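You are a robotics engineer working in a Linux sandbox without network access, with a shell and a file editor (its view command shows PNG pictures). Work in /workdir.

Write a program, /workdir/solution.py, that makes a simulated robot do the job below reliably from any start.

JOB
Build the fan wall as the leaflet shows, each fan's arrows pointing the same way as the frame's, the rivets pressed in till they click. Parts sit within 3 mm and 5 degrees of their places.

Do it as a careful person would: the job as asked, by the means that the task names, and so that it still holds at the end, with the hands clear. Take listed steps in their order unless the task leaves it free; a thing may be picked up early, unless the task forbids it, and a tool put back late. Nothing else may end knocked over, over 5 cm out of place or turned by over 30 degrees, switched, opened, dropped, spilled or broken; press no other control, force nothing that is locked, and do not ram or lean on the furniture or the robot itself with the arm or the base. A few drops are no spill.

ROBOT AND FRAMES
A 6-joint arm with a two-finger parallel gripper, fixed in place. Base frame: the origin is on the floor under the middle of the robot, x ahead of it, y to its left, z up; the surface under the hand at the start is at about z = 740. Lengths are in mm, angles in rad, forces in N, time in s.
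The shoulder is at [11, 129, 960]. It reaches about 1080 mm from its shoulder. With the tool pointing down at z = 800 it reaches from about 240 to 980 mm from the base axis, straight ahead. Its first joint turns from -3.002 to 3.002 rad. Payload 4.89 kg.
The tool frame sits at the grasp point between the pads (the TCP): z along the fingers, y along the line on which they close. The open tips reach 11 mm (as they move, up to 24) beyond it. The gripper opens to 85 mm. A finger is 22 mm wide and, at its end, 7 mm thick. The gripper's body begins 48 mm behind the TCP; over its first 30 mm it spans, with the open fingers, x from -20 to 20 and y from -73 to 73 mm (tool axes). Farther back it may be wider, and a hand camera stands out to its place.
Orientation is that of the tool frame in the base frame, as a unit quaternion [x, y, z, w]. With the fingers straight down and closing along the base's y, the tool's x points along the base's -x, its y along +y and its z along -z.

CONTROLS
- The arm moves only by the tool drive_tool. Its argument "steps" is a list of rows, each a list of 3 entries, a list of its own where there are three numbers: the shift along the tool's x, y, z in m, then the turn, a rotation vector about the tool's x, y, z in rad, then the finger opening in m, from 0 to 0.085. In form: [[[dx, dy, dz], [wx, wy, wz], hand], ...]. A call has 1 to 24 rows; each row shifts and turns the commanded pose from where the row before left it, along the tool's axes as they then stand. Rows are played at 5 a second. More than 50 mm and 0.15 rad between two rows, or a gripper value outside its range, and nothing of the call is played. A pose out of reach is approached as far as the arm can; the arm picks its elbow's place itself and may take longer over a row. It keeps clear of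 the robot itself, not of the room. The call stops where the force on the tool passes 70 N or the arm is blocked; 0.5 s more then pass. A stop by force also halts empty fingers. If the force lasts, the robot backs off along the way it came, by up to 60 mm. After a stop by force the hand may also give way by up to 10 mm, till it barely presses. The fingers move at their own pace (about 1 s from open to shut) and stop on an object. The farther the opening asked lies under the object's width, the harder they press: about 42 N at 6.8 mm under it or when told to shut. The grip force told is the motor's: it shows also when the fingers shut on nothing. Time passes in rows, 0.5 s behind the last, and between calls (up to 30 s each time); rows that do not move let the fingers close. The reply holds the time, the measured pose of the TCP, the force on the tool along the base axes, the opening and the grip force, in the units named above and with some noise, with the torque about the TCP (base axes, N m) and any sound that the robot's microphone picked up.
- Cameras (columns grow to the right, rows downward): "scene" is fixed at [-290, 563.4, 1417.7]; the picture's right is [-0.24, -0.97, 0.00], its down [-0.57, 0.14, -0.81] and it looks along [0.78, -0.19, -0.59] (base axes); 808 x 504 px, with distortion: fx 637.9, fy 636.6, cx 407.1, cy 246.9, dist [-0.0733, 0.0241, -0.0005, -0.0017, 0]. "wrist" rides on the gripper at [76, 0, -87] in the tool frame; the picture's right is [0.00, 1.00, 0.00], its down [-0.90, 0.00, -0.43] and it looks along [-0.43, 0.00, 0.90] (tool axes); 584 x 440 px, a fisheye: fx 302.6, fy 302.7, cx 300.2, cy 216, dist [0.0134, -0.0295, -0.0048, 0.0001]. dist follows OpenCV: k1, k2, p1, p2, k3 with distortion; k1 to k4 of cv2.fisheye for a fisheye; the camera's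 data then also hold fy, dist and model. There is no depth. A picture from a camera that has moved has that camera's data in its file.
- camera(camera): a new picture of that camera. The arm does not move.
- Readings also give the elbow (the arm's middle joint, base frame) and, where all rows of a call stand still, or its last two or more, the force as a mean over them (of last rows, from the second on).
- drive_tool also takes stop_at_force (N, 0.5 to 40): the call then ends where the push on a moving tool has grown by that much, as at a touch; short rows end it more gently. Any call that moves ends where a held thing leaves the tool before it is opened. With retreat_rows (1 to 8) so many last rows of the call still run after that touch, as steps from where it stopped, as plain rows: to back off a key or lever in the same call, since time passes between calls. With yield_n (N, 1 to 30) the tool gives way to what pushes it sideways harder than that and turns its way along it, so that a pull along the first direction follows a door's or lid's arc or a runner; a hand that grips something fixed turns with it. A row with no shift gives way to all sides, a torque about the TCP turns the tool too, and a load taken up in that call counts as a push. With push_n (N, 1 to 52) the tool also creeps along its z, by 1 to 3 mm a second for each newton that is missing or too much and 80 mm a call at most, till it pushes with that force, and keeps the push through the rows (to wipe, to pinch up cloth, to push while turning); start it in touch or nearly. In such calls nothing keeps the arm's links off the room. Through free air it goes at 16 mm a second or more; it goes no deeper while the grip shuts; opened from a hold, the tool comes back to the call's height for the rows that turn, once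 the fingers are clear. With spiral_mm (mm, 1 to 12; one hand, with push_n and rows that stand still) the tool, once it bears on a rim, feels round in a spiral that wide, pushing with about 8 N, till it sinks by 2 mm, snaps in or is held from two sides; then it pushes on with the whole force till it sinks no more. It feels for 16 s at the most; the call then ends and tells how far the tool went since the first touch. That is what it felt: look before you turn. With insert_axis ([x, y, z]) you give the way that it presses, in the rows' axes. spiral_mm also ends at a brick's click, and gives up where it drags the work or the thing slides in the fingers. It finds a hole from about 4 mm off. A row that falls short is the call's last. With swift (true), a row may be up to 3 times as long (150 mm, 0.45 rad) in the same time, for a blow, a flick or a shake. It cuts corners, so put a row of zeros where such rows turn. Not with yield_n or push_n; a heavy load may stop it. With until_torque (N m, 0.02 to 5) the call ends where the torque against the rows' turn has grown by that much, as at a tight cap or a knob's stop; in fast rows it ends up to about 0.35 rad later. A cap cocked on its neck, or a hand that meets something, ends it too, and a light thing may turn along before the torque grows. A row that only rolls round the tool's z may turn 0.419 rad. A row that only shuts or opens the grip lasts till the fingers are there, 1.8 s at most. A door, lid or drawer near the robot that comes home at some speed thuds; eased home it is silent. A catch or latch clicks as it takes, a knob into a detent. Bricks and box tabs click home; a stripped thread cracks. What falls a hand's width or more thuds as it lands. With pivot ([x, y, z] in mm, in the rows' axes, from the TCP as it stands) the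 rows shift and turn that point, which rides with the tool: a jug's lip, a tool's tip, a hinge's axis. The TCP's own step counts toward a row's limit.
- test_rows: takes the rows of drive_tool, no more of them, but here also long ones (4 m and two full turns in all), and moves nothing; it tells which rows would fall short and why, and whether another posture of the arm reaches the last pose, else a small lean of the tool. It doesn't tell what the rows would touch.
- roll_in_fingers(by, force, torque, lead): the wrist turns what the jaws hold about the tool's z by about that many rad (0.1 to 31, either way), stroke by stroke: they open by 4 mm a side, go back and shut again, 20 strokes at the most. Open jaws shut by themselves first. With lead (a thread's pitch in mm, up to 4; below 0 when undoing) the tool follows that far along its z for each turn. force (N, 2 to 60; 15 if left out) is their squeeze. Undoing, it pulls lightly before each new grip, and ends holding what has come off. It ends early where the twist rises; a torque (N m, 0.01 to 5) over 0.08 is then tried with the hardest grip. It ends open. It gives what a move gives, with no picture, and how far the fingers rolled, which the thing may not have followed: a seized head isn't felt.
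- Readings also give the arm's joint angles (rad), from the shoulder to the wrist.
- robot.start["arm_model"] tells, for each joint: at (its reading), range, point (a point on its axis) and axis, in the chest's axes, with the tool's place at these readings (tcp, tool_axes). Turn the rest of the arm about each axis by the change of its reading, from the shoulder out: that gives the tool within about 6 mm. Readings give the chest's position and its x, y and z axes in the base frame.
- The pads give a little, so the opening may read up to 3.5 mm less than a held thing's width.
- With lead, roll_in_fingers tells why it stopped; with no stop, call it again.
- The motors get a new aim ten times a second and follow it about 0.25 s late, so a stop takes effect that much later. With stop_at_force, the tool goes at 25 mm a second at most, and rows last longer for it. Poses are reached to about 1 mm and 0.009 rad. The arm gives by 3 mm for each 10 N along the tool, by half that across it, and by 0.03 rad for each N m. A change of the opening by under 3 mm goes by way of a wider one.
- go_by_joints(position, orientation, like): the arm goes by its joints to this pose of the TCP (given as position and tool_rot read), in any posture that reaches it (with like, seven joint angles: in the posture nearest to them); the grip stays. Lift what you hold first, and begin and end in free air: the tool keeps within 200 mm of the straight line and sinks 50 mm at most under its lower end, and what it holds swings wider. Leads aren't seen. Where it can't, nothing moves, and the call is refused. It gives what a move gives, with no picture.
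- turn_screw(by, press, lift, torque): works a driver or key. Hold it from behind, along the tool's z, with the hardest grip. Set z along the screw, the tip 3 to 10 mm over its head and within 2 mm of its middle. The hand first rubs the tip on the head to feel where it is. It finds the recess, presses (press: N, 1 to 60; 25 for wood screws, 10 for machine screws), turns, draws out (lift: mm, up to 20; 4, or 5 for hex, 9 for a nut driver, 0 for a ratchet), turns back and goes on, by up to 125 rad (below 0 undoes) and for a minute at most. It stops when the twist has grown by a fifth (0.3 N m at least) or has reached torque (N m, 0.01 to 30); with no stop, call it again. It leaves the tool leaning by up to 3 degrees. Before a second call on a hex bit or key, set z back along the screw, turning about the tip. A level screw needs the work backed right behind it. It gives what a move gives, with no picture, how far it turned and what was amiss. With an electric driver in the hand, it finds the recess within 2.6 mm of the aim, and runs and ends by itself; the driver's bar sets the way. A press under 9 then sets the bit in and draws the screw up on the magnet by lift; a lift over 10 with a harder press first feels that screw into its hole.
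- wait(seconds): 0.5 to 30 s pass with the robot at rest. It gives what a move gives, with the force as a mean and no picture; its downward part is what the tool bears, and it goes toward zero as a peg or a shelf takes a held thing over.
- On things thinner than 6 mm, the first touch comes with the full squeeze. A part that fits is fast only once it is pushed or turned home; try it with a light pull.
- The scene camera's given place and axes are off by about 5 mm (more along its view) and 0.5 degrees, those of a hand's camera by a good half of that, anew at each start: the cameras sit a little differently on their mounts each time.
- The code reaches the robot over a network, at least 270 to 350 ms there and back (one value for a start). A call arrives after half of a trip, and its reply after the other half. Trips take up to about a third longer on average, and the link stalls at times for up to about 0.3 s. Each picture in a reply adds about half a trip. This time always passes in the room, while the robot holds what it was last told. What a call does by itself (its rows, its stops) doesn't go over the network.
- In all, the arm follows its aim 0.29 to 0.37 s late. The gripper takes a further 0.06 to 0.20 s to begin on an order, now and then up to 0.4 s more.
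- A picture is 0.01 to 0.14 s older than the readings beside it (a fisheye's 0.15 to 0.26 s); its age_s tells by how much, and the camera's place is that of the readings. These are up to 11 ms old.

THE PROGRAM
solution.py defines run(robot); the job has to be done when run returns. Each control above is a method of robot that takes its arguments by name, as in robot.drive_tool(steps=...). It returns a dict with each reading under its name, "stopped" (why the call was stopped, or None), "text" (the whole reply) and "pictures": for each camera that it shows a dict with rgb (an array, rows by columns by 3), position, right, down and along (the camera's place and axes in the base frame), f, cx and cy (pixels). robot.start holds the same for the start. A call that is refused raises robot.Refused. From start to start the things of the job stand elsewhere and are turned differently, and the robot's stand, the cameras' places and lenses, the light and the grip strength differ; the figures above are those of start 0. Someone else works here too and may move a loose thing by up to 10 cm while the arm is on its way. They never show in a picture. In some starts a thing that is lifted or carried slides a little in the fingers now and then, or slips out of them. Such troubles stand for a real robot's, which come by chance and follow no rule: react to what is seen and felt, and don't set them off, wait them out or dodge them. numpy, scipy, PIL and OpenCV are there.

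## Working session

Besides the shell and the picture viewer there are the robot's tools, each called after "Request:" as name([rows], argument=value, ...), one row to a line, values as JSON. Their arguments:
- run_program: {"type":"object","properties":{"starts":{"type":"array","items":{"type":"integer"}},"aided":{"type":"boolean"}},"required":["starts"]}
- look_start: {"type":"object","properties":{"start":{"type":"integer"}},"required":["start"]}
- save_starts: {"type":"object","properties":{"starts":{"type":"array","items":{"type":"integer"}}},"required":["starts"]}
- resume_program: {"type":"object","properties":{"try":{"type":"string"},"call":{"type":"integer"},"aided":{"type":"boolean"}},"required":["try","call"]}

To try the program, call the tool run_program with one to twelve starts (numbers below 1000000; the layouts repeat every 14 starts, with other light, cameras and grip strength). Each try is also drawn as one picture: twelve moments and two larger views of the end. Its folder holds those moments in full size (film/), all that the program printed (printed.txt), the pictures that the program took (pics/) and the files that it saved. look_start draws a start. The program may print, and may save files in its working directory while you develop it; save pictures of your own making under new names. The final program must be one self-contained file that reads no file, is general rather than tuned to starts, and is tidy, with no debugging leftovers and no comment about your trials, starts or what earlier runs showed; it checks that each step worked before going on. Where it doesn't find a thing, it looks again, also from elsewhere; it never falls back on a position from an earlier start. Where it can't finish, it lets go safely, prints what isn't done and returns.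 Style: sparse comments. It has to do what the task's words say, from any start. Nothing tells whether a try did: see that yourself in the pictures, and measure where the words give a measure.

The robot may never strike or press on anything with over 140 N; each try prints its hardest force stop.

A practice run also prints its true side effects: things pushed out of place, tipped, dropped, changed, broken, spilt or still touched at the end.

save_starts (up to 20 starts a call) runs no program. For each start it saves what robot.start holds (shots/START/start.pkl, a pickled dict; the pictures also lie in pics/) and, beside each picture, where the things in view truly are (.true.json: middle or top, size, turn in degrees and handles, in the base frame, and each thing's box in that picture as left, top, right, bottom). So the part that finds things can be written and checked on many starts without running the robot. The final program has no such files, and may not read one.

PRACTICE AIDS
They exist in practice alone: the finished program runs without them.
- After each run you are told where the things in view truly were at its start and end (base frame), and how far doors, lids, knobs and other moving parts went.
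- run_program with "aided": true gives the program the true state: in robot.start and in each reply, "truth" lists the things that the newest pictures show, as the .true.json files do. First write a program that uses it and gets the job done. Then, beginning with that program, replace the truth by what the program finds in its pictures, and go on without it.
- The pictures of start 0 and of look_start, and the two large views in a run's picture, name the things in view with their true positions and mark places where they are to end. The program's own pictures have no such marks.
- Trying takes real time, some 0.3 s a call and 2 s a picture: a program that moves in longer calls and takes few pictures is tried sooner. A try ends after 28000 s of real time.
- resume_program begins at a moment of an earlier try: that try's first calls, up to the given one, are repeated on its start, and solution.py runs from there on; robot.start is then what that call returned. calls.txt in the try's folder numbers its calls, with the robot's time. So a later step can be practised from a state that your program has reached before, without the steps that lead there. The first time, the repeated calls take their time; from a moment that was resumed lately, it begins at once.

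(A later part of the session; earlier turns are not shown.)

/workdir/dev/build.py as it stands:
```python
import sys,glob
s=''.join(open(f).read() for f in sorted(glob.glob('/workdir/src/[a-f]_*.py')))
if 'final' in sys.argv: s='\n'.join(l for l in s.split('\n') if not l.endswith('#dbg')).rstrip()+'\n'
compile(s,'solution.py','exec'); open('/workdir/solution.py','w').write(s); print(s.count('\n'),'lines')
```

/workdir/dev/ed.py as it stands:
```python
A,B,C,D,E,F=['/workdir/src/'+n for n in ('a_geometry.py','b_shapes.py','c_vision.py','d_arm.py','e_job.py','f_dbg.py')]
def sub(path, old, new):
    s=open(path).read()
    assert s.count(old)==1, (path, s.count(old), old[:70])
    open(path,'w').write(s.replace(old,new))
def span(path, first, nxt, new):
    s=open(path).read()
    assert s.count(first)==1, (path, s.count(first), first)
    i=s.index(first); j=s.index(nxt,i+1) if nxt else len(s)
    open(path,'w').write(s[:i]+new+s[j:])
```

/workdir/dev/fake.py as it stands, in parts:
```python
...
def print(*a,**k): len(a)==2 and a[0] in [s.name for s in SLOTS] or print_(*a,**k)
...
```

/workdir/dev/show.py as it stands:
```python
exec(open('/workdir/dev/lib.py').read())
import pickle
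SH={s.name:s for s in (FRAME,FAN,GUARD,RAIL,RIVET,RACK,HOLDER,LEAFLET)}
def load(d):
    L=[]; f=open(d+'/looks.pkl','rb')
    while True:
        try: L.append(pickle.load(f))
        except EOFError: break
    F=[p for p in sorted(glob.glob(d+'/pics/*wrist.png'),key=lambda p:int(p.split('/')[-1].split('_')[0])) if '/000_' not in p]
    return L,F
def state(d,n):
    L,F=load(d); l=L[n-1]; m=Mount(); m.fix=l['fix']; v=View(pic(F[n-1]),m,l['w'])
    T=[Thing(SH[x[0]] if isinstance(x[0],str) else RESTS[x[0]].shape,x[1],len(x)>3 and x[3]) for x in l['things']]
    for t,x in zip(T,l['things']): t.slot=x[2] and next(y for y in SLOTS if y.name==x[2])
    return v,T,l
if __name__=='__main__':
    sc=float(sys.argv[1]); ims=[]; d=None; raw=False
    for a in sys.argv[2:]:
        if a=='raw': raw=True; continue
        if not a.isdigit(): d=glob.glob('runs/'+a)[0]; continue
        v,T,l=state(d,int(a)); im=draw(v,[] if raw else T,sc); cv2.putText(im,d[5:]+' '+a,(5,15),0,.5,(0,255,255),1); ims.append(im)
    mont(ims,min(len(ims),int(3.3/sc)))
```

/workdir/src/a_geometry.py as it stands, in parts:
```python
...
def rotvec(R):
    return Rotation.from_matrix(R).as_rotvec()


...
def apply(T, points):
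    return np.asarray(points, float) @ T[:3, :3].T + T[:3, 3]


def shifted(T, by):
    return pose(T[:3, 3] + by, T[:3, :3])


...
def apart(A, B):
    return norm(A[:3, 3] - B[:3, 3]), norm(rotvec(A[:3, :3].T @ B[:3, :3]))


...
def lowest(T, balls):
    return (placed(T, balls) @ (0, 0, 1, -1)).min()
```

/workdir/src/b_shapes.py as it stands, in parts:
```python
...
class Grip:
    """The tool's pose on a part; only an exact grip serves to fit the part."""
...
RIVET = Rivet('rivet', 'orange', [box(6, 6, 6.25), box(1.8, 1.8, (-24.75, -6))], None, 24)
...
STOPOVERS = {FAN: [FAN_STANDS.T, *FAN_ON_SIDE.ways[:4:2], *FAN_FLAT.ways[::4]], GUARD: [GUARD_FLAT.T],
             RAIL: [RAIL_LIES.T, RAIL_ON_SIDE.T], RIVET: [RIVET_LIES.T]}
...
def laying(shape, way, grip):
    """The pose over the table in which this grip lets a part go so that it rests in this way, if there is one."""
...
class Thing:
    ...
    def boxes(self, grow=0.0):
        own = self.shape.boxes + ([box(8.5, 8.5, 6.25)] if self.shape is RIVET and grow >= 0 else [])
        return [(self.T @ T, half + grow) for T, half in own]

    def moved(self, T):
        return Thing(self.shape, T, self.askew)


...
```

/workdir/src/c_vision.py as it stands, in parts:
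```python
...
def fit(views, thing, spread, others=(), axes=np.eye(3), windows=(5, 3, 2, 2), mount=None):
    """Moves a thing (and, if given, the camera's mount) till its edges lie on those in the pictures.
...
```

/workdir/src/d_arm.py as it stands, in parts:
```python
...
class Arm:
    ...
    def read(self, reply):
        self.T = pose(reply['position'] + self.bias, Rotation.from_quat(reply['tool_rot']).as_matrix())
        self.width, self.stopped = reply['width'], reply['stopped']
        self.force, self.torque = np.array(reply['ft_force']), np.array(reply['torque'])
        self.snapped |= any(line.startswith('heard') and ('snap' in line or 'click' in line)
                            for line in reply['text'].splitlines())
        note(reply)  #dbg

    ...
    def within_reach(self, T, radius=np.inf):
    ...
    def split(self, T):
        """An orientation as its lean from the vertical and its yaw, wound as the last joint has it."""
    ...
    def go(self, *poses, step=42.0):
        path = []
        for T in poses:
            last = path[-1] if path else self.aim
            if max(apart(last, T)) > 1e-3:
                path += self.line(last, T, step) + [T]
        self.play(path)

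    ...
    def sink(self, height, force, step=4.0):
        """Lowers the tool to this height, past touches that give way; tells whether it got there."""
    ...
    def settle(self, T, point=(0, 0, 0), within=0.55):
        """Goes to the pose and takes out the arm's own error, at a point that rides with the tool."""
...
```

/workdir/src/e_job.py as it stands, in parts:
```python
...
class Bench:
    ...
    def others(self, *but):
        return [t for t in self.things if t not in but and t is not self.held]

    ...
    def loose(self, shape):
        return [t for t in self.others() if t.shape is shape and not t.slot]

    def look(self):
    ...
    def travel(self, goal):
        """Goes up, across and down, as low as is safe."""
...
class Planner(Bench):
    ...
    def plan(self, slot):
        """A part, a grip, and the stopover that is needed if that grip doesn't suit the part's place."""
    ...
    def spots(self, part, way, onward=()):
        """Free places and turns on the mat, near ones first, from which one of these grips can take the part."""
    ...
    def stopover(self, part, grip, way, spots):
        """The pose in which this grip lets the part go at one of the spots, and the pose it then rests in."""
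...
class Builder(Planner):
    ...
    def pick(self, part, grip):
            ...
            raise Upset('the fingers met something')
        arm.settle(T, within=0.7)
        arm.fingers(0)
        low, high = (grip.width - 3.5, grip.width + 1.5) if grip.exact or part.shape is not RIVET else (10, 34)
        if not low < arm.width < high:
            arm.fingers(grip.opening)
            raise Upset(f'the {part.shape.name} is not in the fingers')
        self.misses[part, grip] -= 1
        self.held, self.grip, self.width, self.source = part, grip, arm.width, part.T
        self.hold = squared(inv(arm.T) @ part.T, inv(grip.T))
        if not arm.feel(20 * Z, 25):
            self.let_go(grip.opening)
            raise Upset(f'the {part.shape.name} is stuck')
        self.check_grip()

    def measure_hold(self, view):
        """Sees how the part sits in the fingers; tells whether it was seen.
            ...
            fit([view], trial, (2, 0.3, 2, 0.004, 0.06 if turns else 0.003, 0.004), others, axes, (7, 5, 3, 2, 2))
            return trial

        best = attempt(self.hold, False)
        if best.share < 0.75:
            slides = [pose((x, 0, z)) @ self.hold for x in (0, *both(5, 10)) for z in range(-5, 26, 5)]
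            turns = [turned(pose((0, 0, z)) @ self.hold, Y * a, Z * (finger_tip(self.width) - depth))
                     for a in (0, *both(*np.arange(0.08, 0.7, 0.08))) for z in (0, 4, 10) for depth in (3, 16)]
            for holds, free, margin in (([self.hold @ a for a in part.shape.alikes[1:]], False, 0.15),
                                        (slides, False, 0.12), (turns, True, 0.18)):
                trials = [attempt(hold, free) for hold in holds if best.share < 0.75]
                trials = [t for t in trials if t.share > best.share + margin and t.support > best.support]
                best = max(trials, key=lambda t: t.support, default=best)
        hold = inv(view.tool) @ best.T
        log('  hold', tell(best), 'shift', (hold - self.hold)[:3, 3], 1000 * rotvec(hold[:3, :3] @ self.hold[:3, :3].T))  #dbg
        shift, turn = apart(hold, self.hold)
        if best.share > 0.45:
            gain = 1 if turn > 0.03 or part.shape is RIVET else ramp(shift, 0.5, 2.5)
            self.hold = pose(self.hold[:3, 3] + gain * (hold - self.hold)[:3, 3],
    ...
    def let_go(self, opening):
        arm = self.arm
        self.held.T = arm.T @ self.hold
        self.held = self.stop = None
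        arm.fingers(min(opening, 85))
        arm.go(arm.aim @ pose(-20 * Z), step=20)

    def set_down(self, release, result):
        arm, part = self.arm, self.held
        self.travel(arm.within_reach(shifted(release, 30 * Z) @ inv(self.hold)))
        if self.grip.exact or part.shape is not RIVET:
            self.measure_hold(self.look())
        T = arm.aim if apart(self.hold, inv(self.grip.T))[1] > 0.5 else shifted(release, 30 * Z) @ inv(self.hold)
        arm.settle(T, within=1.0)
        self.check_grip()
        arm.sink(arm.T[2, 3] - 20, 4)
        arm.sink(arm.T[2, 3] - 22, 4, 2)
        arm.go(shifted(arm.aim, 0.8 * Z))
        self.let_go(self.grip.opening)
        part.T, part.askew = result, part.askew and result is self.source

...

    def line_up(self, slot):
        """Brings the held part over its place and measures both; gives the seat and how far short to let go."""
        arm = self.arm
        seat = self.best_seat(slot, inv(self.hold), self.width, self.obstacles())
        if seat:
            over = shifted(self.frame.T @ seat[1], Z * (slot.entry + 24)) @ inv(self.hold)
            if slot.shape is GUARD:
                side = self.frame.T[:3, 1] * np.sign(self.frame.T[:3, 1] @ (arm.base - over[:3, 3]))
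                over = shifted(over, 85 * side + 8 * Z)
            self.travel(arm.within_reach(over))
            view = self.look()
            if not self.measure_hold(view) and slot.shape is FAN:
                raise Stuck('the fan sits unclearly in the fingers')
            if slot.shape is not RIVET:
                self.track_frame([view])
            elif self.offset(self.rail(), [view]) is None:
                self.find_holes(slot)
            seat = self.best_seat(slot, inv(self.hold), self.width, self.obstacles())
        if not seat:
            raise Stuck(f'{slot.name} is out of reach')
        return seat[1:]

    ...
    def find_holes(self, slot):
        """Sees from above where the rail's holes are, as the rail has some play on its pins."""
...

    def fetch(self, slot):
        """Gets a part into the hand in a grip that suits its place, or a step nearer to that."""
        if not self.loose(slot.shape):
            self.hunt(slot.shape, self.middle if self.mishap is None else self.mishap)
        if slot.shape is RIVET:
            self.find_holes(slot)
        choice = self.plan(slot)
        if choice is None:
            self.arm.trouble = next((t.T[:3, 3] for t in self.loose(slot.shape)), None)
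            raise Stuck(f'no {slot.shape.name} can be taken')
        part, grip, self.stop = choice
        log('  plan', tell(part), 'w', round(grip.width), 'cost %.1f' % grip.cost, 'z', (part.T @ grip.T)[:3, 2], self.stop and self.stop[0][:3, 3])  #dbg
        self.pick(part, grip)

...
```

```bash
cd /workdir; cat > /tmp/e1.py <<'EOF'
exec(open('/workdir/dev/ed.py').read())
sub(E,'''            for holds, free, margin in (([self.hold @ a for a in part.shape.alikes[1:]], False, 0.15),
                                        (slides, False, 0.12), (turns, True, 0.18)):
''','''            for holds, free, margin in ((slides, False, 0.12), (turns, True, 0.18)):
''')
span(E,"    def set_down(self, release, result):","    def line_up(",'''    def lower(self, T, result):
        """Lowers the held part from 30 mm over this pose of the tool till it touches, and lets go."""
        arm, part = self.arm, self.held
        arm.settle(shifted(T, 30 * Z), within=1.0)
        self.check_grip()
        arm.sink(arm.T[2, 3] - 20, 4)
        arm.sink(arm.T[2, 3] - 22, 4, 2)
        arm.go(shifted(arm.aim, 0.8 * Z))
        self.let_go(self.grip.opening)
        part.T = result

    def set_down(self, release, result):
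        arm, part = self.arm, self.held
        self.travel(arm.within_reach(shifted(release, 45 * Z) @ inv(self.hold)))
        T = release @ inv(self.hold)
        if self.grip.exact or part.shape is not RIVET:
            self.measure_hold(self.look())
        if apart(T, release @ inv(self.hold))[1] < 0.5:
            T = release @ inv(self.hold)
        self.lower(T, result)
        part.askew = False

    def put_back(self):
        """Sets the held part down on a free place, or else where it came from."""
        part, grip = self.held, Grip(inv(self.hold), self.grip.width, self.grip.opening, exact=self.grip.exact)
        for way in STOPOVERS[part.shape]:
            if laying(part.shape, way, grip) is not None:
                stop = self.stopover(part, grip, way, list(islice(self.spots(part, way), 120)))
                if stop:
                    self.grip = grip
                    return self.set_down(*stop)
        tool, result = self.source
        tool = shifted(tool, Z * max(0, lowest(result, part.shape.balls) - lowest(tool @ self.hold, part.shape.balls)))
        self.travel(self.arm.within_reach(shifted(tool, 45 * Z)))
        self.lower(tool, result)

''')
sub(E,"self.held, self.grip, self.width, self.source = part, grip, arm.width, part.T","self.held, self.grip, self.width, self.source = part, grip, arm.width, (arm.T, part.T)")
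sub(E,'''        if slot.shape is RIVET:
            self.find_holes(slot)
        choice = self.plan(slot)
''','''        if self.has_fallen_in(slot):
            return
        if slot.shape is RIVET:
            self.find_holes(slot)
        choice = self.plan(slot)
''')
sub(E,'''    def fetch(self, slot):
''','''    def has_fallen_in(self, slot):
        """Tells whether a loose part has dropped into this place, or nearly, and takes it as fitted if so."""
        for part, twin in product(self.loose(slot.shape), slot.shape.twins):
            seat = self.frame.T @ slot.T @ twin
            if norm((part.T - seat)[:2, 3]) < 4 and abs((part.T - seat)[2, 3]) < 12 and apart(part.T, seat)[1] < 0.2:
                part.slot, part.askew, part.T = slot, False, seat
                return True
        return False

    def fetch(self, slot):
''')
EOF
python /tmp/e1.py
cat > dev/holds.py <<'EOF'
exec(open('/workdir/dev/show.py').read().split("\nif __name__")[0])
names={'fan':'bay fan','guard':'finger guard','top rail':'top rail','rivet':'push rivet'}
def log(*a): pass
def tell(t): return ''
class H(Builder):
    def __init__(s): pass
    def check_grip(s): pass
for d in sorted(sum((glob.glob('runs/'+a) for a in sys.argv[1:]),[])):
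    L,F=load(d)
    for l in L:
        if l['held'] is None: continue
        v,T,_=state(d,l['n']); p=T[l['held']]; ax=v.tool[:3,:3]
        b=H(); b.things=T; b.held=p; b.hold=h0=inv(v.tool)@p.T; b.width=l['w']; v.hand+=p.boxes(1.5)
        t=p.moved(p.T); w=copy(v); w.hand=w.hand[:-len(p.boxes())]; fit([w],t,(2,.3,2,.004,.003,.004),b.others(),ax,(7,5,3,2,2))
        ok=b.measure_hold(v)
        c=apply(v.tool@b.hold,(0,0,{'rivet':-9.25,'guard':8.5,'top rail':18}.get(p.shape.name,0)))
        u=min([u for u in l['truth'] if u['name']==names[p.shape.name]] or [None],key=lambda u:u and norm(c-u['centre']))
        print(d[5:],l['n'],p.shape.name,'first %.2f n %d'%(t.share,t.support),ok,np.round((b.hold-h0)[:3,3],1),round(1000*rotvec(b.hold[:3,:3]@h0[:3,:3].T)[1]),'| left',u and np.round((u['centre']-c)@ax,1),u and u['tilt'],'%.1f'%np.degrees(np.arccos(min(1,(v.tool@b.hold)[2,2]))))
EOF
python dev/holds.py '014_*'; python dev/show.py 1.1 014_start1 30 014_start3 41 014_start5 39
```

```text
014_start0 15 fan first 0.82 n 58 True [-0.5 -0.1  4.9] 0 | left [0.7 1.  0.1] 0 0.2
014_start0 19 fan first 0.79 n 48 True [-0.1 -0.   0. ] 0 | left [ 0.1  1.5 -0.4] 0 0.0
014_start0 23 fan first 0.83 n 56 True [-0.3 -0.1  0.1] 0 | left [ 0.4 -1.2 -0.1] 0 0.2
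014_start0 27 guard first 0.81 n 19 True [-0. -0.  0.] 0 | left [-0.4  0.6  0.3] 0 0.2
014_start0 31 guard first 0.81 n 19 True [-0.6 -0.2  4.2] 0 | left [-0.   0.9 -0.6] 0 0.2
014_start0 35 guard first 0.81 n 19 True [-0. -0.  0.] 0 | left [0.1 0.5 0.5] 0 0.1
014_start0 39 top rail first 0.64 n 16 True [-0.1 -0.1  0.5] 0 | left [ 0.6  1.  -0.1] 0 0.2
014_start1 15 fan first 0.78 n 40 True [-0. -0.  0.] 0 | left [-0.7  0.8 -0.1] 0 0.1
014_start1 19 fan first 0.81 n 45 True [-0.  -0.   0.1] 0 | left [-1.   0.6  0.2] 0 0.1
014_start1 23 fan first 0.93 n 74 True [-1.8 -0.1  4.5] 0 | left [-0.4 -1.  -1.1] 2 0.1
014_start1 26 fan first 0.84 n 48 True [-0. -0.  0.] 0 | left [ 1.3 -0.3 -0.4] 0 0.2
014_start1 30 guard first 0.69 n 12 True [-0.   0.   0.1] 0 | left [-1.3  0.3  0.3] 0 0.1
014_start3 15 fan first 0.73 n 33 True [-0. -0.  0.] 0 | left [ 0.3 -1.2 -0.7] 0 0.1
014_start3 25 fan first 0.76 n 36 True [-0.  -0.   0.1] 0 | left [ 0.7 -0.9  0.2] 0 0.1
014_start3 32 fan first 0.23 n -38 True [-0.1 -0.5 24.6] 0 | left [-0.6 -0.1 -0.2] 0 0.4
014_start3 36 fan first 0.87 n 23 True [-0.4 -0.1  0.3] 0 | left [ 1.1  0.7 -0.7] 0 0.1
014_start3 39 fan first 0.78 n 41 True [-0.1 -0.   0.1] 0 | left [-0.4  0.5 -0.5] 0 0.2
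014_start3 43 guard first 0.68 n 12 True [-0.2 -0.1  0.2] 0 | left [-0.9  0.7  0.2] 0 0.2
014_start3 47 guard first 0.68 n 14 True [-0.3 -0.1  0.6] 0 | left [-0.2 -0.7 -0.7] 0 0.2
014_start5 15 fan first 0.83 n 44 True [-0.1  0.   0.2] 0 | left [ 0.5  0.4 -0.2] 0 0.1
014_start5 19 fan first 0.76 n 36 True [-0.1  0.   0.2] 0 | left [0.3 0.5 0.2] 0 0.2
014_start5 23 fan first 0.70 n 26 True [-0.2 -0.   0.2] 0 | left [-0.5 -1.   0.1] 0 0.2
014_start5 27 guard first 0.78 n 18 True [-0.2  0.   0.3] 0 | left [-0.4 -0.3 -0.2] 0 0.1
014_start5 31 guard first 0.78 n 18 True [-0.   0.   0.1] 0 | left [-0.5 -0.3 -0.3] 0 0.2
014_start5 35 guard first 0.81 n 20 True [-0.1  0.   0.1] 0 | left [-0.6 -1.  -0.2] 0 0.1
014_start5 39 top rail first 0.64 n 15 True [ 0.  -0.   0.7] 0 | left [-0.7 -0.5 -0.6] 0 0.1
```

View /workdir/v/a.png

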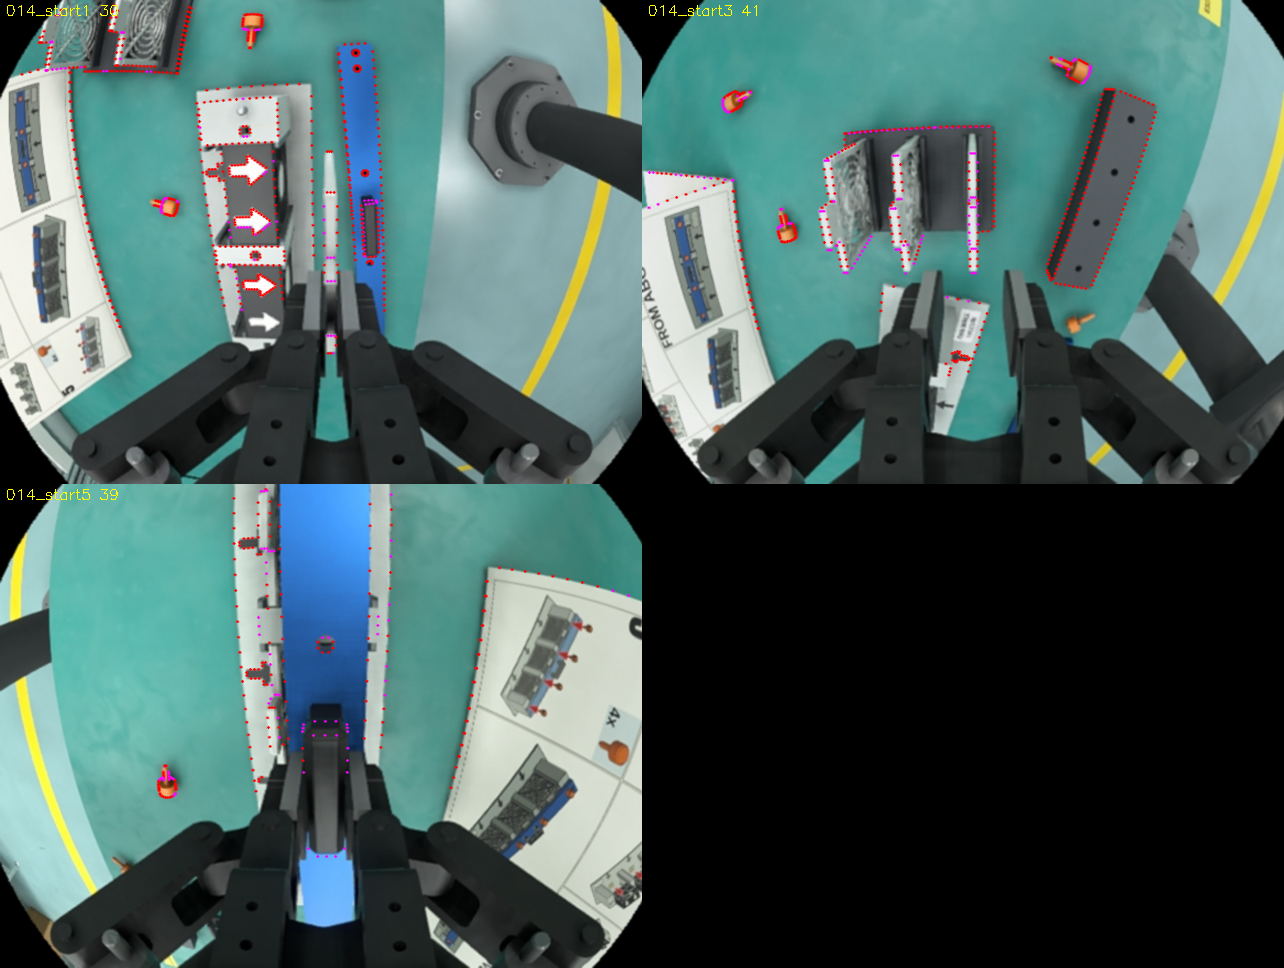

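```bash
cd /workdir; python dev/build.py
```

```text
1685 lines
```

Request:
run_program(starts=[1,3,5,0], aided=true)

```text
start 1: the program ran to its end; ended at 2018 s after 1063 calls; force stops 0; side effects: none; picture: runs/015_start1/film.png
truly, at the start (base frame, mm): fan frame middle [460.0, 620.0, 787.0], turned 134.0 degrees; bay fan middle [526.0, 755.0, 780.0], turned 28.0 degrees; finger guard middle [694.0, 499.0, 794.0], turned -58.0 degrees; bay fan middle [263.0, 873.0, 780.0], turned -1.0 degrees; finger guard middle [732.0, 523.0, 794.0], turned -58.0 degrees; bay fan middle [394.0, 961.0, 780.0], turned -166.0 degrees; finger guard middle [770.0, 547.0, 794.0], turned -58.0 degrees; top rail middle [415.0, 509.0, 758.0], turned -40.0 degrees; push rivet middle [922.0, 545.0, 748.0], turned 173.0 degrees; push rivet middle [582.0, 645.0, 748.0], turned -64.0 degrees; push rivet middle [621.0, 452.0, 748.0], turned 39.0 degrees; push rivet middle [710.0, 390.0, 748.0], turned -27.0 degrees
truly, at the end (base frame, mm): fan frame middle [460.0, 620.0, 787.0], turned 134.0 degrees; bay fan middle [520.0, 542.0, 784.0], turned 134.0 degrees; finger guard middle [470.0, 630.0, 792.0], turned 134.0 degrees; bay fan middle [451.0, 612.0, 784.0], turned 134.0 degrees; finger guard middle [539.0, 560.0, 792.0], turned 134.0 degrees; bay fan middle [383.0, 681.0, 784.0], turned 134.0 degrees; finger guard middle [402.0, 700.0, 792.0], turned -46.0 degrees; top rail middle [452.0, 611.0, 843.0], turned 134.0 degrees; push rivet middle [349.0, 717.0, 831.0], turned 121.0 degrees; push rivet middle [486.0, 576.0, 831.0], turned 137.0 degrees; push rivet middle [554.0, 506.0, 831.0], turned 138.0 degrees; push rivet middle [417.0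, 646.0, 831.0], turned 74.0 degrees; leaflet middle [717.0, 818.0, 873.0], turned -47.0 degrees
fan 3 stopped in row 11: the held thing left t
guard 3 guard 3 does not go in
guard 3 the guard is not where it was
guard 3 guard 3 does not go in
the top rail the top rail is not where it was
rivet 1 stopped in row 13: the held thing left t
rivet 3 rivet 3 does not go in

start 3: the program ran to its end; ended at 1395 s after 732 calls; force stops 0; side effects: fw rivet2 on the floor; picture: runs/015_start3/film.png
truly, at the start (base frame, mm): fan frame middle [554.0, 512.0, 787.0], turned -45.0 degrees; bay fan middle [493.0, 855.0, 780.0], turned -15.0 degrees; finger guard middle [761.0, 291.0, 794.0], turned -32.0 degrees; bay fan middle [269.0, 595.0, 780.0], turned 39.0 degrees; finger guard middle [785.0, 330.0, 794.0], turned -32.0 degrees; bay fan middle [369.0, 737.0, 780.0], turned 136.0 degrees; finger guard middle [809.0, 368.0, 794.0], turned -32.0 degrees; top rail middle [430.0, 417.0, 758.0], turned 138.0 degrees; push rivet middle [956.0, 425.0, 748.0], turned 157.0 degrees; push rivet middle [829.0, 467.0, 748.0], turned -116.0 degrees; push rivet middle [804.0, 175.0, 748.0], turned -51.0 degrees; push rivet middle [572.0, 273.0, 748.0], turned 178.0 degrees; rivet holder middle [697.0, 202.0, 753.0], turned -45.0 degrees; guard rack middle [785.0, 330.0, 749.0], turned -32.0 degrees
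truly, at the end (base frame, mm): fan frame middle [554.0, 512.0, 787.0], turned -45.0 degrees; bay fan middle [632.0, 451.0, 784.0], turned -45.0 degrees; finger guard middle [614.0, 433.0, 792.0], turned 135.0 degrees; bay fan middle [562.0, 521.0, 784.0], turned -45.0 degrees; finger guard middle [475.0, 571.0, 792.0], turned 135.0 degrees; bay fan middle [493.0, 590.0, 784.0], turned -45.0 degrees; finger guard middle [544.0, 501.0, 792.0], turned 135.0 degrees; top rail middle [413.0, 535.0, 752.0], turned 142.0 degrees; push rivet middle [956.0, 425.0, 748.0], turned 157.0 degrees; push rivet middle [829.0, 467.0, 748.0], turned -116.0 degrees; push rivet middle [572.0, 273.0, 748.0], turned 178.0 degrees
fan 3 stopped in row 12: the held thing left t
guard 2 stopped in row 7: the held thing left th
guard 2 the guard is not in the fingers
guard 2 the guard has slipped out
guard 2 stopped in row 1: the held thing left th
the top rail the top rail is not where it was
the top rail stopped in row 8: the held thing left th
the top rail the top rail is not in the fingers
the top rail no top rail can be taken
Not done: the top rail, rivet 1, rivet 2, rivet 3, rivet 4

start 5: the program ran to its end; ended at 784 s after 452 calls; force stops 0; side effects: none; picture: runs/015_start5/film.png
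truly, at the start (base frame, mm): fan frame middle [510.0, 683.0, 787.0], turned -36.0 degrees; bay fan middle [172.0, 882.0, 780.0], turned 179.0 degrees; finger guard middle [735.0, 328.0, 794.0], turned -36.0 degrees; bay fan middle [153.0, 740.0, 780.0], turned -180.0 degrees; finger guard middle [761.0, 364.0, 794.0], turned -36.0 degrees; bay fan middle [367.0, 915.0, 780.0], turned -60.0 degrees; finger guard middle [787.0, 401.0, 794.0], turned -36.0 degrees; top rail middle [378.0, 541.0, 758.0], turned -47.0 degrees; push rivet middle [505.0, 511.0, 748.0], turned 44.0 degrees; push rivet middle [602.0, 443.0, 748.0], turned -2.0 degrees; push rivet middle [689.0, 471.0, 748.0], turned 5.0 degrees; push rivet middle [552.0, 326.0, 748.0], turned 95.0 degrees; rivet holder middle [661.0, 308.0, 753.0], turned -45.0 degrees; guard rack middle [761.0, 364.0, 749.0], turned -36.0 degrees
truly, at the end (base frame, mm): fan frame middle [510.0, 683.0, 787.0], turned -37.0 degrees; bay fan middle [517.0, 693.0, 784.0], turned -36.0 degrees; finger guard middle [580.0, 614.0, 792.0], turned 143.0 degrees; bay fan middle [438.0, 751.0, 784.0], turned -37.0 degrees; finger guard middle [423.0, 730.0, 792.0], turned -37.0 degrees; bay fan middle [596.0, 635.0, 784.0], turned -37.0 degrees; finger guard middle [502.0, 671.0, 792.0], turned -37.0 degrees; top rail middle [517.0, 694.0, 843.0], turned 143.0 degrees; push rivet middle [399.0, 780.0, 831.0], turned 140.0 degrees; push rivet middle [556.0, 664.0, 831.0], turned 162.0 degrees; push rivet middle [478.0, 722.0, 831.0], turned 123.0 degrees; push rivet middle [635.0, 605.0, 831.0], turned 138.0 degrees; leaflet middle [743.0, 787.0, 873.0], turned -38.0 degrees; guard rack middle [761.0, 364.0, 749.0], turned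 -36.0 degrees; rivet holder middle [661.0, 308.0, 753.0], turned -45.0 degrees

start 0: the program ran to its end; ended at 1503 s after 795 calls; force stops 0; side effects: none; picture: runs/015_start0/film.png
truly, at the start (base frame, mm): fan frame middle [498.0, 481.0, 787.0], turned -42.0 degrees; bay fan middle [258.0, 613.0, 780.0], turned -109.0 degrees; finger guard middle [750.0, 186.0, 794.0], turned -21.0 degrees; bay fan middle [470.0, 725.0, 780.0], turned 57.0 degrees; finger guard middle [766.0, 228.0, 794.0], turned -21.0 degrees; bay fan middle [531.0, 622.0, 780.0], turned -30.0 degrees; finger guard middle [782.0, 270.0, 794.0], turned -21.0 degrees; top rail middle [389.0, 399.0, 758.0], turned -50.0 degrees; push rivet middle [549.0, 247.0, 748.0], turned -109.0 degrees; push rivet middle [569.0, 174.0, 748.0], turned -168.0 degrees; push rivet middle [717.0, 411.0, 748.0], turned 71.0 degrees; push rivet middle [893.0, 369.0, 748.0], turned 105.0 degrees; rivet holder middle [661.0, 166.0, 753.0], turned -45.0 degrees; guard rack middle [766.0, 228.0, 749.0], turned -21.0 degrees
truly, at the end (base frame, mm): fan frame middle [498.0, 481.0, 787.0], turned -42.0 degrees; bay fan middle [433.0, 556.0, 784.0], turned -42.0 degrees; finger guard middle [563.0, 405.0, 792.0], turned -42.0 degrees; bay fan middle [579.0, 425.0, 784.0], turned -42.0 degrees; finger guard middle [489.0, 471.0, 792.0], turned 138.0 degrees; bay fan middle [506.0, 490.0, 784.0], turned -42.0 degrees; finger guard middle [415.0, 536.0, 792.0], turned 138.0 degrees; top rail middle [507.0, 490.0, 843.0], turned 138.0 degrees; push rivet middle [397.0, 588.0, 831.0], turned 154.0 degrees; push rivet middle [543.0, 458.0, 831.0], turned 93.0 degrees; push rivet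 middle [470.0, 523.0, 831.0], turned 117.0 degrees; push rivet middle [616.0, 392.0, 831.0], turned -178.0 degrees; leaflet middle [769.0, 640.0, 873.0], turned -41.0 degrees; rivet holder middle [661.0, 166.0, 753.0], turned -45.0 degrees; guard rack middle [766.0, 227.0, 749.0], turned -21.0 degrees
guard 1 the arm fell short
guard 3 the arm fell short
guard 3 the guard has slipped out
guard 3 stopped in row 1: the held thing left th
rivet 3 stopped in row 1: the held thing left th
rivet 4 the rivet is not where it was
```

```bash
cd /workdir; cat > dev/f.sh <<'EOF'
#!/bin/bash
# usage: f.sh RUN FROM TO
sed -n "/^== $2/,/^== ${3:-zzz}/p" runs/$1/log.txt | grep -E "==|!!|plan|askew|hold |entry|seated|offset|press|>>|stock|holes${4:+|$4}" | uniq | sed -e 's/the commanded pose is now the measured one//' | cut -c1-175
EOF
chmod +x dev/f.sh; grep stock runs/015_start3/log.txt | head -14 | cut -c1-150; dev/f.sh 015_start3 "guard 2" zzz look
```

```text
  stock top rail(0) q0.81 [430.4, 417.1, 758.0] truth[0.4, 0.4, 0.0] tilt 0
  stock fan(0) q0.98 [493.0, 854.9, 780.0] truth[0.7, 0.5, 0.0] tilt 0
  stock fan(0) q0.99 [369.6, 737.1, 780.0] truth[0.2, 0.3, 0.0] tilt 0
  stock fan(0) q0.99 [270.2, 594.5, 780.0] truth[-0.4, 0.9, 0.0] tilt 0
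  stock rack(0) q0.78 [785.5, 330.0, 749.5] truth[0.2, 0.5, -0.5] tilt 0
  stock guard(0) q0.91 [808.6, 368.6, 794.5] truth[1.1, -0.1, -0.5] tilt 0
  stock guard(0) q0.83 [761.6, 291.7, 794.5] truth[0.2, -0.2, -0.5] tilt 0
  stock guard(0) q0.77 [785.3, 330.2, 794.5] truth[0.4, 0.2, -0.5] tilt 0
  stock holder(0) q0.93 [697.1, 201.7, 753.0] truth[0.7, 0.7, 0.0] tilt 0
  stock rivet(90) q0.87 [573.5, 272.8, 748.5] truth[-0.7, 0.7, -0.5] tilt 90
  stock rivet(90) q0.87 [830.5, 467.2, 748.5] truth[-0.8, 0.3, -0.5] tilt 90
  stock rivet(90) q0.85 [805.0, 174.3, 748.5] truth[-0.2, 1.1, -0.5] tilt 90
  stock rivet(90) q0.85 [957.1, 426.3, 748.5] truth[-0.4, -0.9, -0.5] tilt 90
  stock fan(0) q0.91 [327.1, 777.5, 779.9] truth[0.6, -0.0, -0.1] tilt 0
== guard 2
  plan guard(0) q0.83 [761.6, 291.7, 794.5] truth[0.1, -0.3, -0.5] tilt 0 w 5 cost 0.0 z [0.0, 0.0, -1.0] None
  look 38 t 489.6 w 24.1
  look 39 t 492.9 w 24.1
== guard 2
   >> ['stopped in row 7: the held thing left the tool; ']
!! stopped in row 7: the held thing left the tool; 
   >> ['heard: thud, thud']
  look 40 t 517.2 w 84.7
  look 41 t 522.9 w 84.7
  look 42 t 528.6 w 84.7
  look 43 t 536.7 w 84.7
  askew guard(askew 88) q0.79 [776.8, 217.2, 755.8] truth[0.9, 0.2, 0.2] tilt 89
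  stock guard(askew 88) q0.79 [776.8, 217.2, 755.8] truth[0.9, 0.2, 0.2] tilt 89
== guard 2
  plan guard(askew 88) q0.79 [776.8, 217.2, 755.8] truth[0.9, 0.2, 0.2] tilt 89 w 80 cost 3.0 z [-0.3, 0.0, -1.0] [838.5, 195.5, 742.5]
  look 44 t 575.2 w 84.7
  confirm guard(askew 89) q1.00 [777.2, 216.9, 755.8] truth[0.6, 0.5, 0.2] tilt 89 moved 0.4 0
  look 45 t 578.5 w 84.7
  confirm guard(askew 88) q0.77 [777.2, 217.7, 755.1] truth[0.5, -0.3, 0.9] tilt 89 moved 1.2 0
  confirm guard(askew 88) q0.75 [777.1, 217.6, 754.9] truth[0.7, -0.2, 1.1] tilt 89 moved 0.2 0
!! the guard is not in the fingers
  look 46 t 607.4 w 84.5
  look 47 t 613.1 w 84.5
  look 48 t 618.8 w 84.5
  look 49 t 626.7 w 84.5
  confirm guard(askew 94) q0.16 [782.5, 234.6, 752.4] truth[-38.7, -6.2, -6.4] tilt 93 moved 2.5 2
  askew guard(askew 93) q0.83 [743.8, 227.9, 745.3] truth[-0.1, 0.5, 0.7] tilt 93
  stock guard(askew 93) q0.83 [743.8, 227.9, 745.3] truth[-0.1, 0.5, 0.7] tilt 93
  stock holder(0) q0.87 [684.0, 192.6, 753.0] truth[0.8, 0.8, 0.0] tilt 0
== guard 2
  plan guard(askew 93) q0.83 [743.8, 227.9, 745.3] truth[-0.1, 0.5, 0.7] tilt 93 w 80 cost 3.0 z [0.0, 0.0, -1.0] [836.3, 176.1, 742.5]
  look 50 t 667.1 w 84.5
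  confirm guard(askew 93) q0.92 [743.7, 228.3, 744.9] truth[0.0, 0.1, 1.1] tilt 93 moved 0.6 0
  look 51 t 670.4 w 84.5
  confirm guard(askew 93) q0.83 [743.8, 228.4, 744.8] truth[-0.0, 0.0, 1.2] tilt 93 moved 0.2 0
  confirm guard(askew 93) q0.88 [743.8, 228.4, 744.9] truth[-0.0, 0.0, 1.1] tilt 93 moved 0.1 0
== guard 2
  look 52 t 688.2 w 79.8
  hold guard(askew 90) q0.87 [833.8, 167.5, 786.7] truth[0.9, -0.1, 1.3] tilt 91 shift [-0.2, -0.4, 0.1] [0.6, -0.4, 1.1]
== guard 2
  plan guard(0) q0.91 [809.2, 368.8, 794.4] truth[0.5, 0.5, -0.4] tilt 0 w 5 cost 0.0 z [0.0, 0.0, -1.0] None
  look 53 t 716.9 w 24.3
  look 54 t 720.1 w 24.3
!! the guard has slipped out
   >> ['stopped in row 1: the held thing left the tool; ']
!! stopped in row 1: the held thing left the tool; 
  look 55 t 751.7 w 85.3
  look 56 t 757.4 w 85.3
  look 57 t 763.1 w 85.3
  look 58 t 771.0 w 85.3
  stock guard(0) q0.73 [809.2, 368.4, 794.5] truth[0.6, -0.0, -0.5] tilt 0
  askew rivet(askew 86) q0.33 [877.2, 185.2, 738.3] truth[79.5, 240.2, 9.7] tilt 90
== guard 2
  plan guard(0) q0.73 [809.2, 368.4, 794.5] truth[0.6, -0.0, -0.5] tilt 0 w 5 cost 0.0 z [0.0, 0.0, -1.0] None
  look 59 t 793.3 w 24.1
  look 60 t 796.6 w 24.1
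== guard 2
  look 61 t 818.6 w 4.9
  hold guard(0) q0.66 [483.4, 441.5, 902.6] truth[0.3, -0.1, 0.5] tilt 0 shift [-0.6, -0.2, 3.3] [-1.8, -2.4, -0.0]
  entry (0, 0) True left 72.9
  seated, left -0.6 0
== guard 2
  look 62 t 840.3 w 18.2
  offset 0.0 guard(0) q0.72 [544.8, 501.7, 791.4] truth[-0.0, -0.3, 0.6] tilt 0 18 off [0.3, -0.5, -1.1]
== guard 3
  plan guard(90) q0.83 [833.9, 166.9, 742.5] truth[-0.1, 0.5, -0.5] tilt 90 w 26 cost 8.0 z [0.2, 0.5, -0.8] None
  look 63 t 855.9 w 41.9
  look 64 t 859.2 w 41.9
== guard 3
  look 65 t 881.4 w 26.1
  hold guard(0) q0.51 [555.1, 373.5, 905.1] truth[-0.3, -0.1, -0.1] tilt 0 shift [-0.4, -0.4, 0.5] [0.8, 0.1, 0.7]
  entry (0, 0) True left 73.0
  seated, left -0.0 0
== guard 3
  look 66 t 906.6 w 39.9
  offset 0.0 guard(0) q0.65 [614.0, 432.7, 791.6] truth[0.7, 0.7, 0.4] tilt 0 10 off [0.5, -0.1, -0.9]
== the top rail
  plan top rail(0) q0.81 [430.4, 417.1, 758.0] truth[0.4, 0.4, 0.0] tilt 0 w 14 cost 0.0 z [-0.0, -0.0, -1.0] None
  look 67 t 918.5 w 37.6
!! the top rail is not where it was
  look 68 t 933.5 w 85.2
  look 69 t 939.4 w 85.2
  look 70 t 947.4 w 85.2
  stock top rail(0) q0.87 [375.0, 491.0, 758.0] truth[-0.3, 0.4, -0.0] tilt 0
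  askew rivet(askew 89) q0.04 [506.2, 384.2, 746.3] truth[66.5, -110.7, 1.7] tilt 90
== the top rail
  plan top rail(0) q0.87 [375.0, 491.0, 758.0] truth[-0.3, 0.4, -0.0] tilt 0 w 14 cost 0.0 z [0.0, 0.0, -1.0] None
  look 71 t 975.7 w 38.5
  look 72 t 979.0 w 38.5
== the top rail
   >> ['stopped in row 8: the held thing left the tool; ']
!! stopped in row 8: the held thing left the tool; 
  look 73 t 1001.6 w 84.4
  look 74 t 1007.5 w 84.4
  look 75 t 1013.1 w 84.4
  look 76 t 1021.0 w 84.4
  askew top rail(askew 105) q0.83 [412.7, 536.3, 752.1] truth[0.1, 0.2, -0.2] tilt 107
  stock top rail(askew 105) q0.83 [412.7, 536.3, 752.1] truth[0.1, 0.2, -0.2] tilt 107
== the top rail
  plan top rail(askew 105) q0.83 [412.7, 536.3, 752.1] truth[0.1, 0.2, -0.2] tilt 107 w 54 cost 3.0 z [-0.0, -0.0, -1.0] [279.0, 608.6, 755.0]
  look 77 t 1058.7 w 74.0
  confirm top rail(askew 106) q0.81 [412.8, 536.1, 752.1] truth[-0.0, 0.4, -0.1] tilt 107 moved 0.2 0
  look 78 t 1062.0 w 74.0
  confirm top rail(askew 74) q0.75 [397.5, 515.8, 759.6] truth[15.3, 20.7, -7.6] tilt 107 moved 9.5 4
== the top rail
  plan top rail(askew 74) q0.83 [397.5, 515.8, 759.6] truth[15.3, 20.7, -7.6] tilt 107 w 54 cost 3.0 z [0.3, 0.4, -0.9] [318.0, 559.6, 740.0]
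  look 79 t 1071.5 w 74.0
  confirm top rail(askew 74) q0.70 [397.5, 515.9, 759.1] truth[15.3, 20.6, -7.2] tilt 107 moved 0.6 0
  look 80 t 1074.9 w 74.0
  confirm top rail(askew 109) q0.81 [413.6, 535.4, 751.1] truth[-0.9, 1.1, 0.9] tilt 107 moved 9.5 4
== the top rail
  plan top rail(askew 109) q0.83 [413.6, 535.4, 751.1] truth[-0.9, 1.1, 0.9] tilt 107 w 54 cost 3.0 z [-0.0, -0.1, -1.0] [280.2, 607.9, 755.0]
  look 81 t 1084.3 w 74.0
  confirm top rail(askew 105) q0.80 [413.3, 535.8, 752.2] truth[-0.6, 0.7, -0.3] tilt 107 moved 0.6 0
  look 82 t 1087.4 w 74.0
  confirm top rail(askew 106) q0.81 [413.6, 535.5, 752.1] truth[-0.9, 1.0, -0.2] tilt 107 moved 0.4 0
  confirm top rail(askew 105) q0.81 [413.6, 535.6, 752.1] truth[-0.9, 0.9, -0.2] tilt 107 moved 0.1 0
!! the top rail is not in the fingers
  look 83 t 1110.7 w 85.1
  look 84 t 1116.5 w 85.1
  look 85 t 1122.2 w 85.1
  look 86 t 1130.1 w 85.1
  confirm top rail(askew 105) q0.82 [413.5, 535.4, 752.3] truth[0.2, 0.1, -0.4] tilt 107 moved 0.3 0
== the top rail
  plan top rail(askew 105) q0.83 [413.5, 535.4, 752.3] truth[0.2, 0.1, -0.4] tilt 107 w 54 cost 3.0 z [-0.0, 0.0, -1.0] [281.0, 577.0, 755.0]
  look 87 t 1150.8 w 74.5
  confirm top rail(askew 105) q0.81 [413.6, 535.4, 752.2] truth[0.2, 0.1, -0.3] tilt 107 moved 0.1 0
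  look 88 t 1154.1 w 74.5
  confirm top rail(askew 75) q0.76 [398.1, 515.1, 759.8] truth[15.6, 20.3, -7.8] tilt 107 moved 9.4 4
== the top rail
  plan top rail(askew 75) q0.83 [398.1, 515.1, 759.8] truth[15.6, 20.3, -7.8] tilt 107 w 54 cost 3.0 z [0.3, 0.4, -0.9] [318.7, 558.9, 740.0]
  look 89 t 1163.6 w 74.5
  confirm top rail(askew 73) q0.70 [398.1, 515.4, 759.4] truth[15.7, 20.1, -7.4] tilt 107 moved 1.0 0
  look 90 t 1167.0 w 74.5
  confirm top rail(askew 109) q0.84 [414.4, 534.8, 750.7] truth[-0.7, 0.6, 1.2] tilt 107 moved 9.3 4
== the top rail
  plan top rail(askew 109) q0.83 [414.4, 534.8, 750.7] truth[-0.7, 0.6, 1.2] tilt 107 w 54 cost 3.0 z [-0.0, -0.1, -1.0] [281.0, 607.4, 755.0]
  look 91 t 1176.5 w 74.5
  confirm top rail(askew 74) q0.76 [398.2, 515.4, 759.4] truth[15.5, 20.1, -7.5] tilt 107 moved 9.3 4
== the top rail
  plan top rail(askew 74) q0.83 [398.2, 515.4, 759.4] truth[15.5, 20.1, -7.5] tilt 107 w 54 cost 3.0 z [0.3, 0.4, -0.9] [318.8, 559.1, 740.0]
  look 92 t 1185.9 w 74.5
  confirm top rail(askew 73) q0.72 [398.1, 515.7, 759.4] truth[15.6, 19.8, -7.4] tilt 107 moved 0.5 0
  look 93 t 1189.3 w 74.5
  confirm top rail(askew 109) q0.82 [414.4, 534.6, 750.9] truth[-0.7, 0.9, 1.0] tilt 107 moved 9.7 4
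== the top rail
  plan top rail(askew 109) q0.83 [414.4, 534.6, 750.9] truth[-0.7, 0.9, 1.0] tilt 107 w 54 cost 3.0 z [-0.0, -0.1, -1.0] [281.1, 607.1, 755.0]
  look 94 t 1199.9 w 74.5
  confirm top rail(askew 74) q0.76 [398.4, 515.5, 759.7] truth[15.4, 20.0, -7.7] tilt 107 moved 9.6 4
== the top rail
  plan top rail(askew 74) q0.83 [398.4, 515.5, 759.7] truth[15.4, 20.0, -7.7] tilt 107 w 54 cost 3.0 z [0.3, 0.4, -0.9] [318.9, 559.2, 740.0]
  look 95 t 1209.3 w 74.5
  confirm top rail(askew 73) q0.69 [398.2, 515.5, 759.3] truth[15.5, 20.0, -7.4] tilt 107 moved 0.6 0
  look 96 t 1212.7 w 74.5
  confirm top rail(askew 108) q0.82 [414.5, 534.4, 751.1] truth[-0.8, 1.1, 0.8] tilt 107 moved 9.9 4
== the top rail
  plan top rail(askew 108) q0.83 [414.5, 534.4, 751.1] truth[-0.8, 1.1, 0.8] tilt 107 w 54 cost 3.0 z [-0.0, -0.0, -1.0] [281.2, 606.8, 755.0]
  look 97 t 1223.2 w 74.5
  confirm top rail(askew 106) q0.82 [413.6, 534.8, 752.2] truth[0.1, 0.6, -0.3] tilt 107 moved 1.2 0
  look 98 t 1226.6 w 74.5
  confirm top rail(askew 74) q0.75 [398.3, 515.4, 759.6] truth[15.5, 20.0, -7.7] tilt 107 moved 10.2 4
== the top rail
  plan top rail(askew 74) q0.83 [398.3, 515.4, 759.6] truth[15.5, 20.0, -7.7] tilt 107 w 54 cost 3.0 z [0.3, 0.4, -0.9] [318.8, 559.2, 740.0]
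  look 99 t 1236.0 w 74.5
  confirm top rail(askew 72) q0.69 [398.1, 515.6, 759.6] truth[15.6, 19.9, -7.7] tilt 107 moved 0.8 0
  look 100 t 1239.5 w 74.5
  confirm top rail(askew 109) q0.81 [414.3, 534.9, 750.9] truth[-0.6, 0.5, 1.0] tilt 107 moved 9.4 4
== the top rail
  plan top rail(askew 109) q0.83 [414.3, 534.9, 750.9] truth[-0.6, 0.5, 1.0] tilt 107 w 54 cost 3.0 z [-0.0, -0.1, -1.0] [280.9, 607.5, 755.0]
  look 101 t 1249.0 w 74.5
  confirm top rail(askew 74) q0.76 [397.9, 515.2, 759.4] truth[15.8, 20.3, -7.5] tilt 107 moved 9.0 4
== the top rail
  plan top rail(askew 74) q0.83 [397.9, 515.2, 759.4] truth[15.8, 20.3, -7.5] tilt 107 w 54 cost 3.0 z [0.3, 0.4, -0.9] [318.5, 558.9, 740.0]
  look 102 t 1258.2 w 74.5
  confirm top rail(askew 74) q0.69 [397.9, 515.4, 759.4] truth[15.8, 20.1, -7.5] tilt 107 moved 0.3 0
  look 103 t 1261.7 w 74.5
  confirm top rail(askew 109) q0.84 [414.0, 534.7, 750.9] truth[-0.4, 0.7, 1.0] tilt 107 moved 9.5 4
== the top rail
  plan top rail(askew 109) q0.83 [414.0, 534.7, 750.9] truth[-0.4, 0.7, 1.0] tilt 107 w 54 cost 3.0 z [-0.0, -0.1, -1.0] [280.7, 607.3, 755.0]
  look 104 t 1270.9 w 74.5
  confirm top rail(askew 74) q0.76 [398.2, 515.4, 759.6] truth[15.4, 20.1, -7.7] tilt 107 moved 9.6 4
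== the top rail
  plan top rail(askew 74) q0.83 [398.2, 515.4, 759.6] truth[15.4, 20.1, -7.7] tilt 107 w 54 cost 3.0 z [0.3, 0.4, -0.9] [318.8, 559.1, 740.0]
  look 105 t 1280.3 w 74.5
  confirm top rail(askew 73) q0.72 [398.1, 515.4, 759.3] truth[15.6, 20.0, -7.5] tilt 107 moved 0.6 0
  look 106 t 1283.7 w 74.5
  confirm top rail(askew 109) q0.81 [414.6, 534.7, 750.8] truth[-0.9, 0.8, 1.1] tilt 107 moved 9.4 4
== the top rail
  plan top rail(askew 109) q0.83 [414.6, 534.7, 750.8] truth[-0.9, 0.8, 1.1] tilt 107 w 54 cost 3.0 z [-0.0, -0.1, -1.0] [281.2, 607.2, 755.0]
  look 107 t 1293.4 w 74.5
  confirm top rail(askew 106) q0.82 [413.9, 534.9, 752.3] truth[-0.3, 0.6, -0.4] tilt 107 moved 1.0 0
  look 108 t 1296.5 w 74.5
  confirm top rail(askew 74) q0.75 [398.1, 515.4, 759.5] truth[15.6, 20.2, -7.6] tilt 107 moved 9.8 4
== the top rail
  plan top rail(askew 74) q0.83 [398.1, 515.4, 759.5] truth[15.6, 20.2, -7.6] tilt 107 w 54 cost 3.0 z [0.3, 0.4, -0.9] [318.6, 559.1, 740.0]
  look 109 t 1306.0 w 74.5
  confirm top rail(askew 72) q0.72 [398.2, 515.7, 759.5] truth[15.5, 19.8, -7.6] tilt 107 moved 0.6 0
  look 110 t 1309.4 w 74.5
  confirm top rail(askew 109) q0.84 [414.6, 535.1, 750.8] truth[-1.0, 0.4, 1.1] tilt 107 moved 9.2 4
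== the top rail
!! no top rail can be taken
  look 111 t 1322.0 w 85.2
  look 112 t 1327.8 w 85.2
  look 113 t 1333.6 w 85.2
  look 114 t 1341.5 w 85.2
  confirm top rail(askew 105) q0.83 [413.4, 535.5, 752.8] truth[0.3, 0.1, -0.8] tilt 107 moved 1.7 0
== the top rail
  plan top rail(askew 105) q0.83 [413.4, 535.5, 752.8] truth[0.3, 0.1, -0.8] tilt 107 w 54 cost 3.0 z [-0.0, -0.0, -1.0] [280.9, 577.1, 755.0]
  look 115 t 1361.1 w 74.5
  confirm top rail(askew 106) q0.80 [413.7, 535.2, 752.4] truth[0.0, 0.3, -0.4] tilt 107 moved 0.5 0
  look 116 t 1364.4 w 74.5
  confirm top rail(askew 74) q0.75 [398.0, 515.4, 759.7] truth[15.7, 20.2, -7.7] tilt 107 moved 9.6 4
== the top rail
  plan top rail(askew 74) q0.83 [398.0, 515.4, 759.7] truth[15.7, 20.2, -7.7] tilt 107 w 54 cost 3.0 z [0.3, 0.4, -0.9] [318.5, 559.1, 740.0]
  look 117 t 1374.0 w 74.5
  confirm top rail(askew 73) q0.71 [397.9, 515.7, 759.5] truth[15.8, 19.9, -7.5] tilt 107 moved 0.7 0
  look 118 t 1377.3 w 74.5
  confirm top rail(askew 109) q0.85 [414.1, 535.1, 750.6] truth[-0.5, 0.5, 1.3] tilt 107 moved 9.2 4
== the top rail
  plan top rail(askew 109) q0.83 [414.1, 535.1, 750.6] truth[-0.5, 0.5, 1.3] tilt 107 w 54 cost 3.0 z [-0.0, -0.1, -1.0] [280.7, 607.7, 755.0]
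  look 119 t 1386.7 w 74.5
  confirm top rail(askew 106) q0.79 [413.6, 535.3, 752.4] truth[0.1, 0.3, -0.4] tilt 107 moved 1.0 0
  look 120 t 1390.0 w 74.5
  confirm top rail(askew 74) q0.75 [398.2, 515.3, 759.8] truth[15.5, 20.2, -7.8] tilt 107 moved 9.7 4
```

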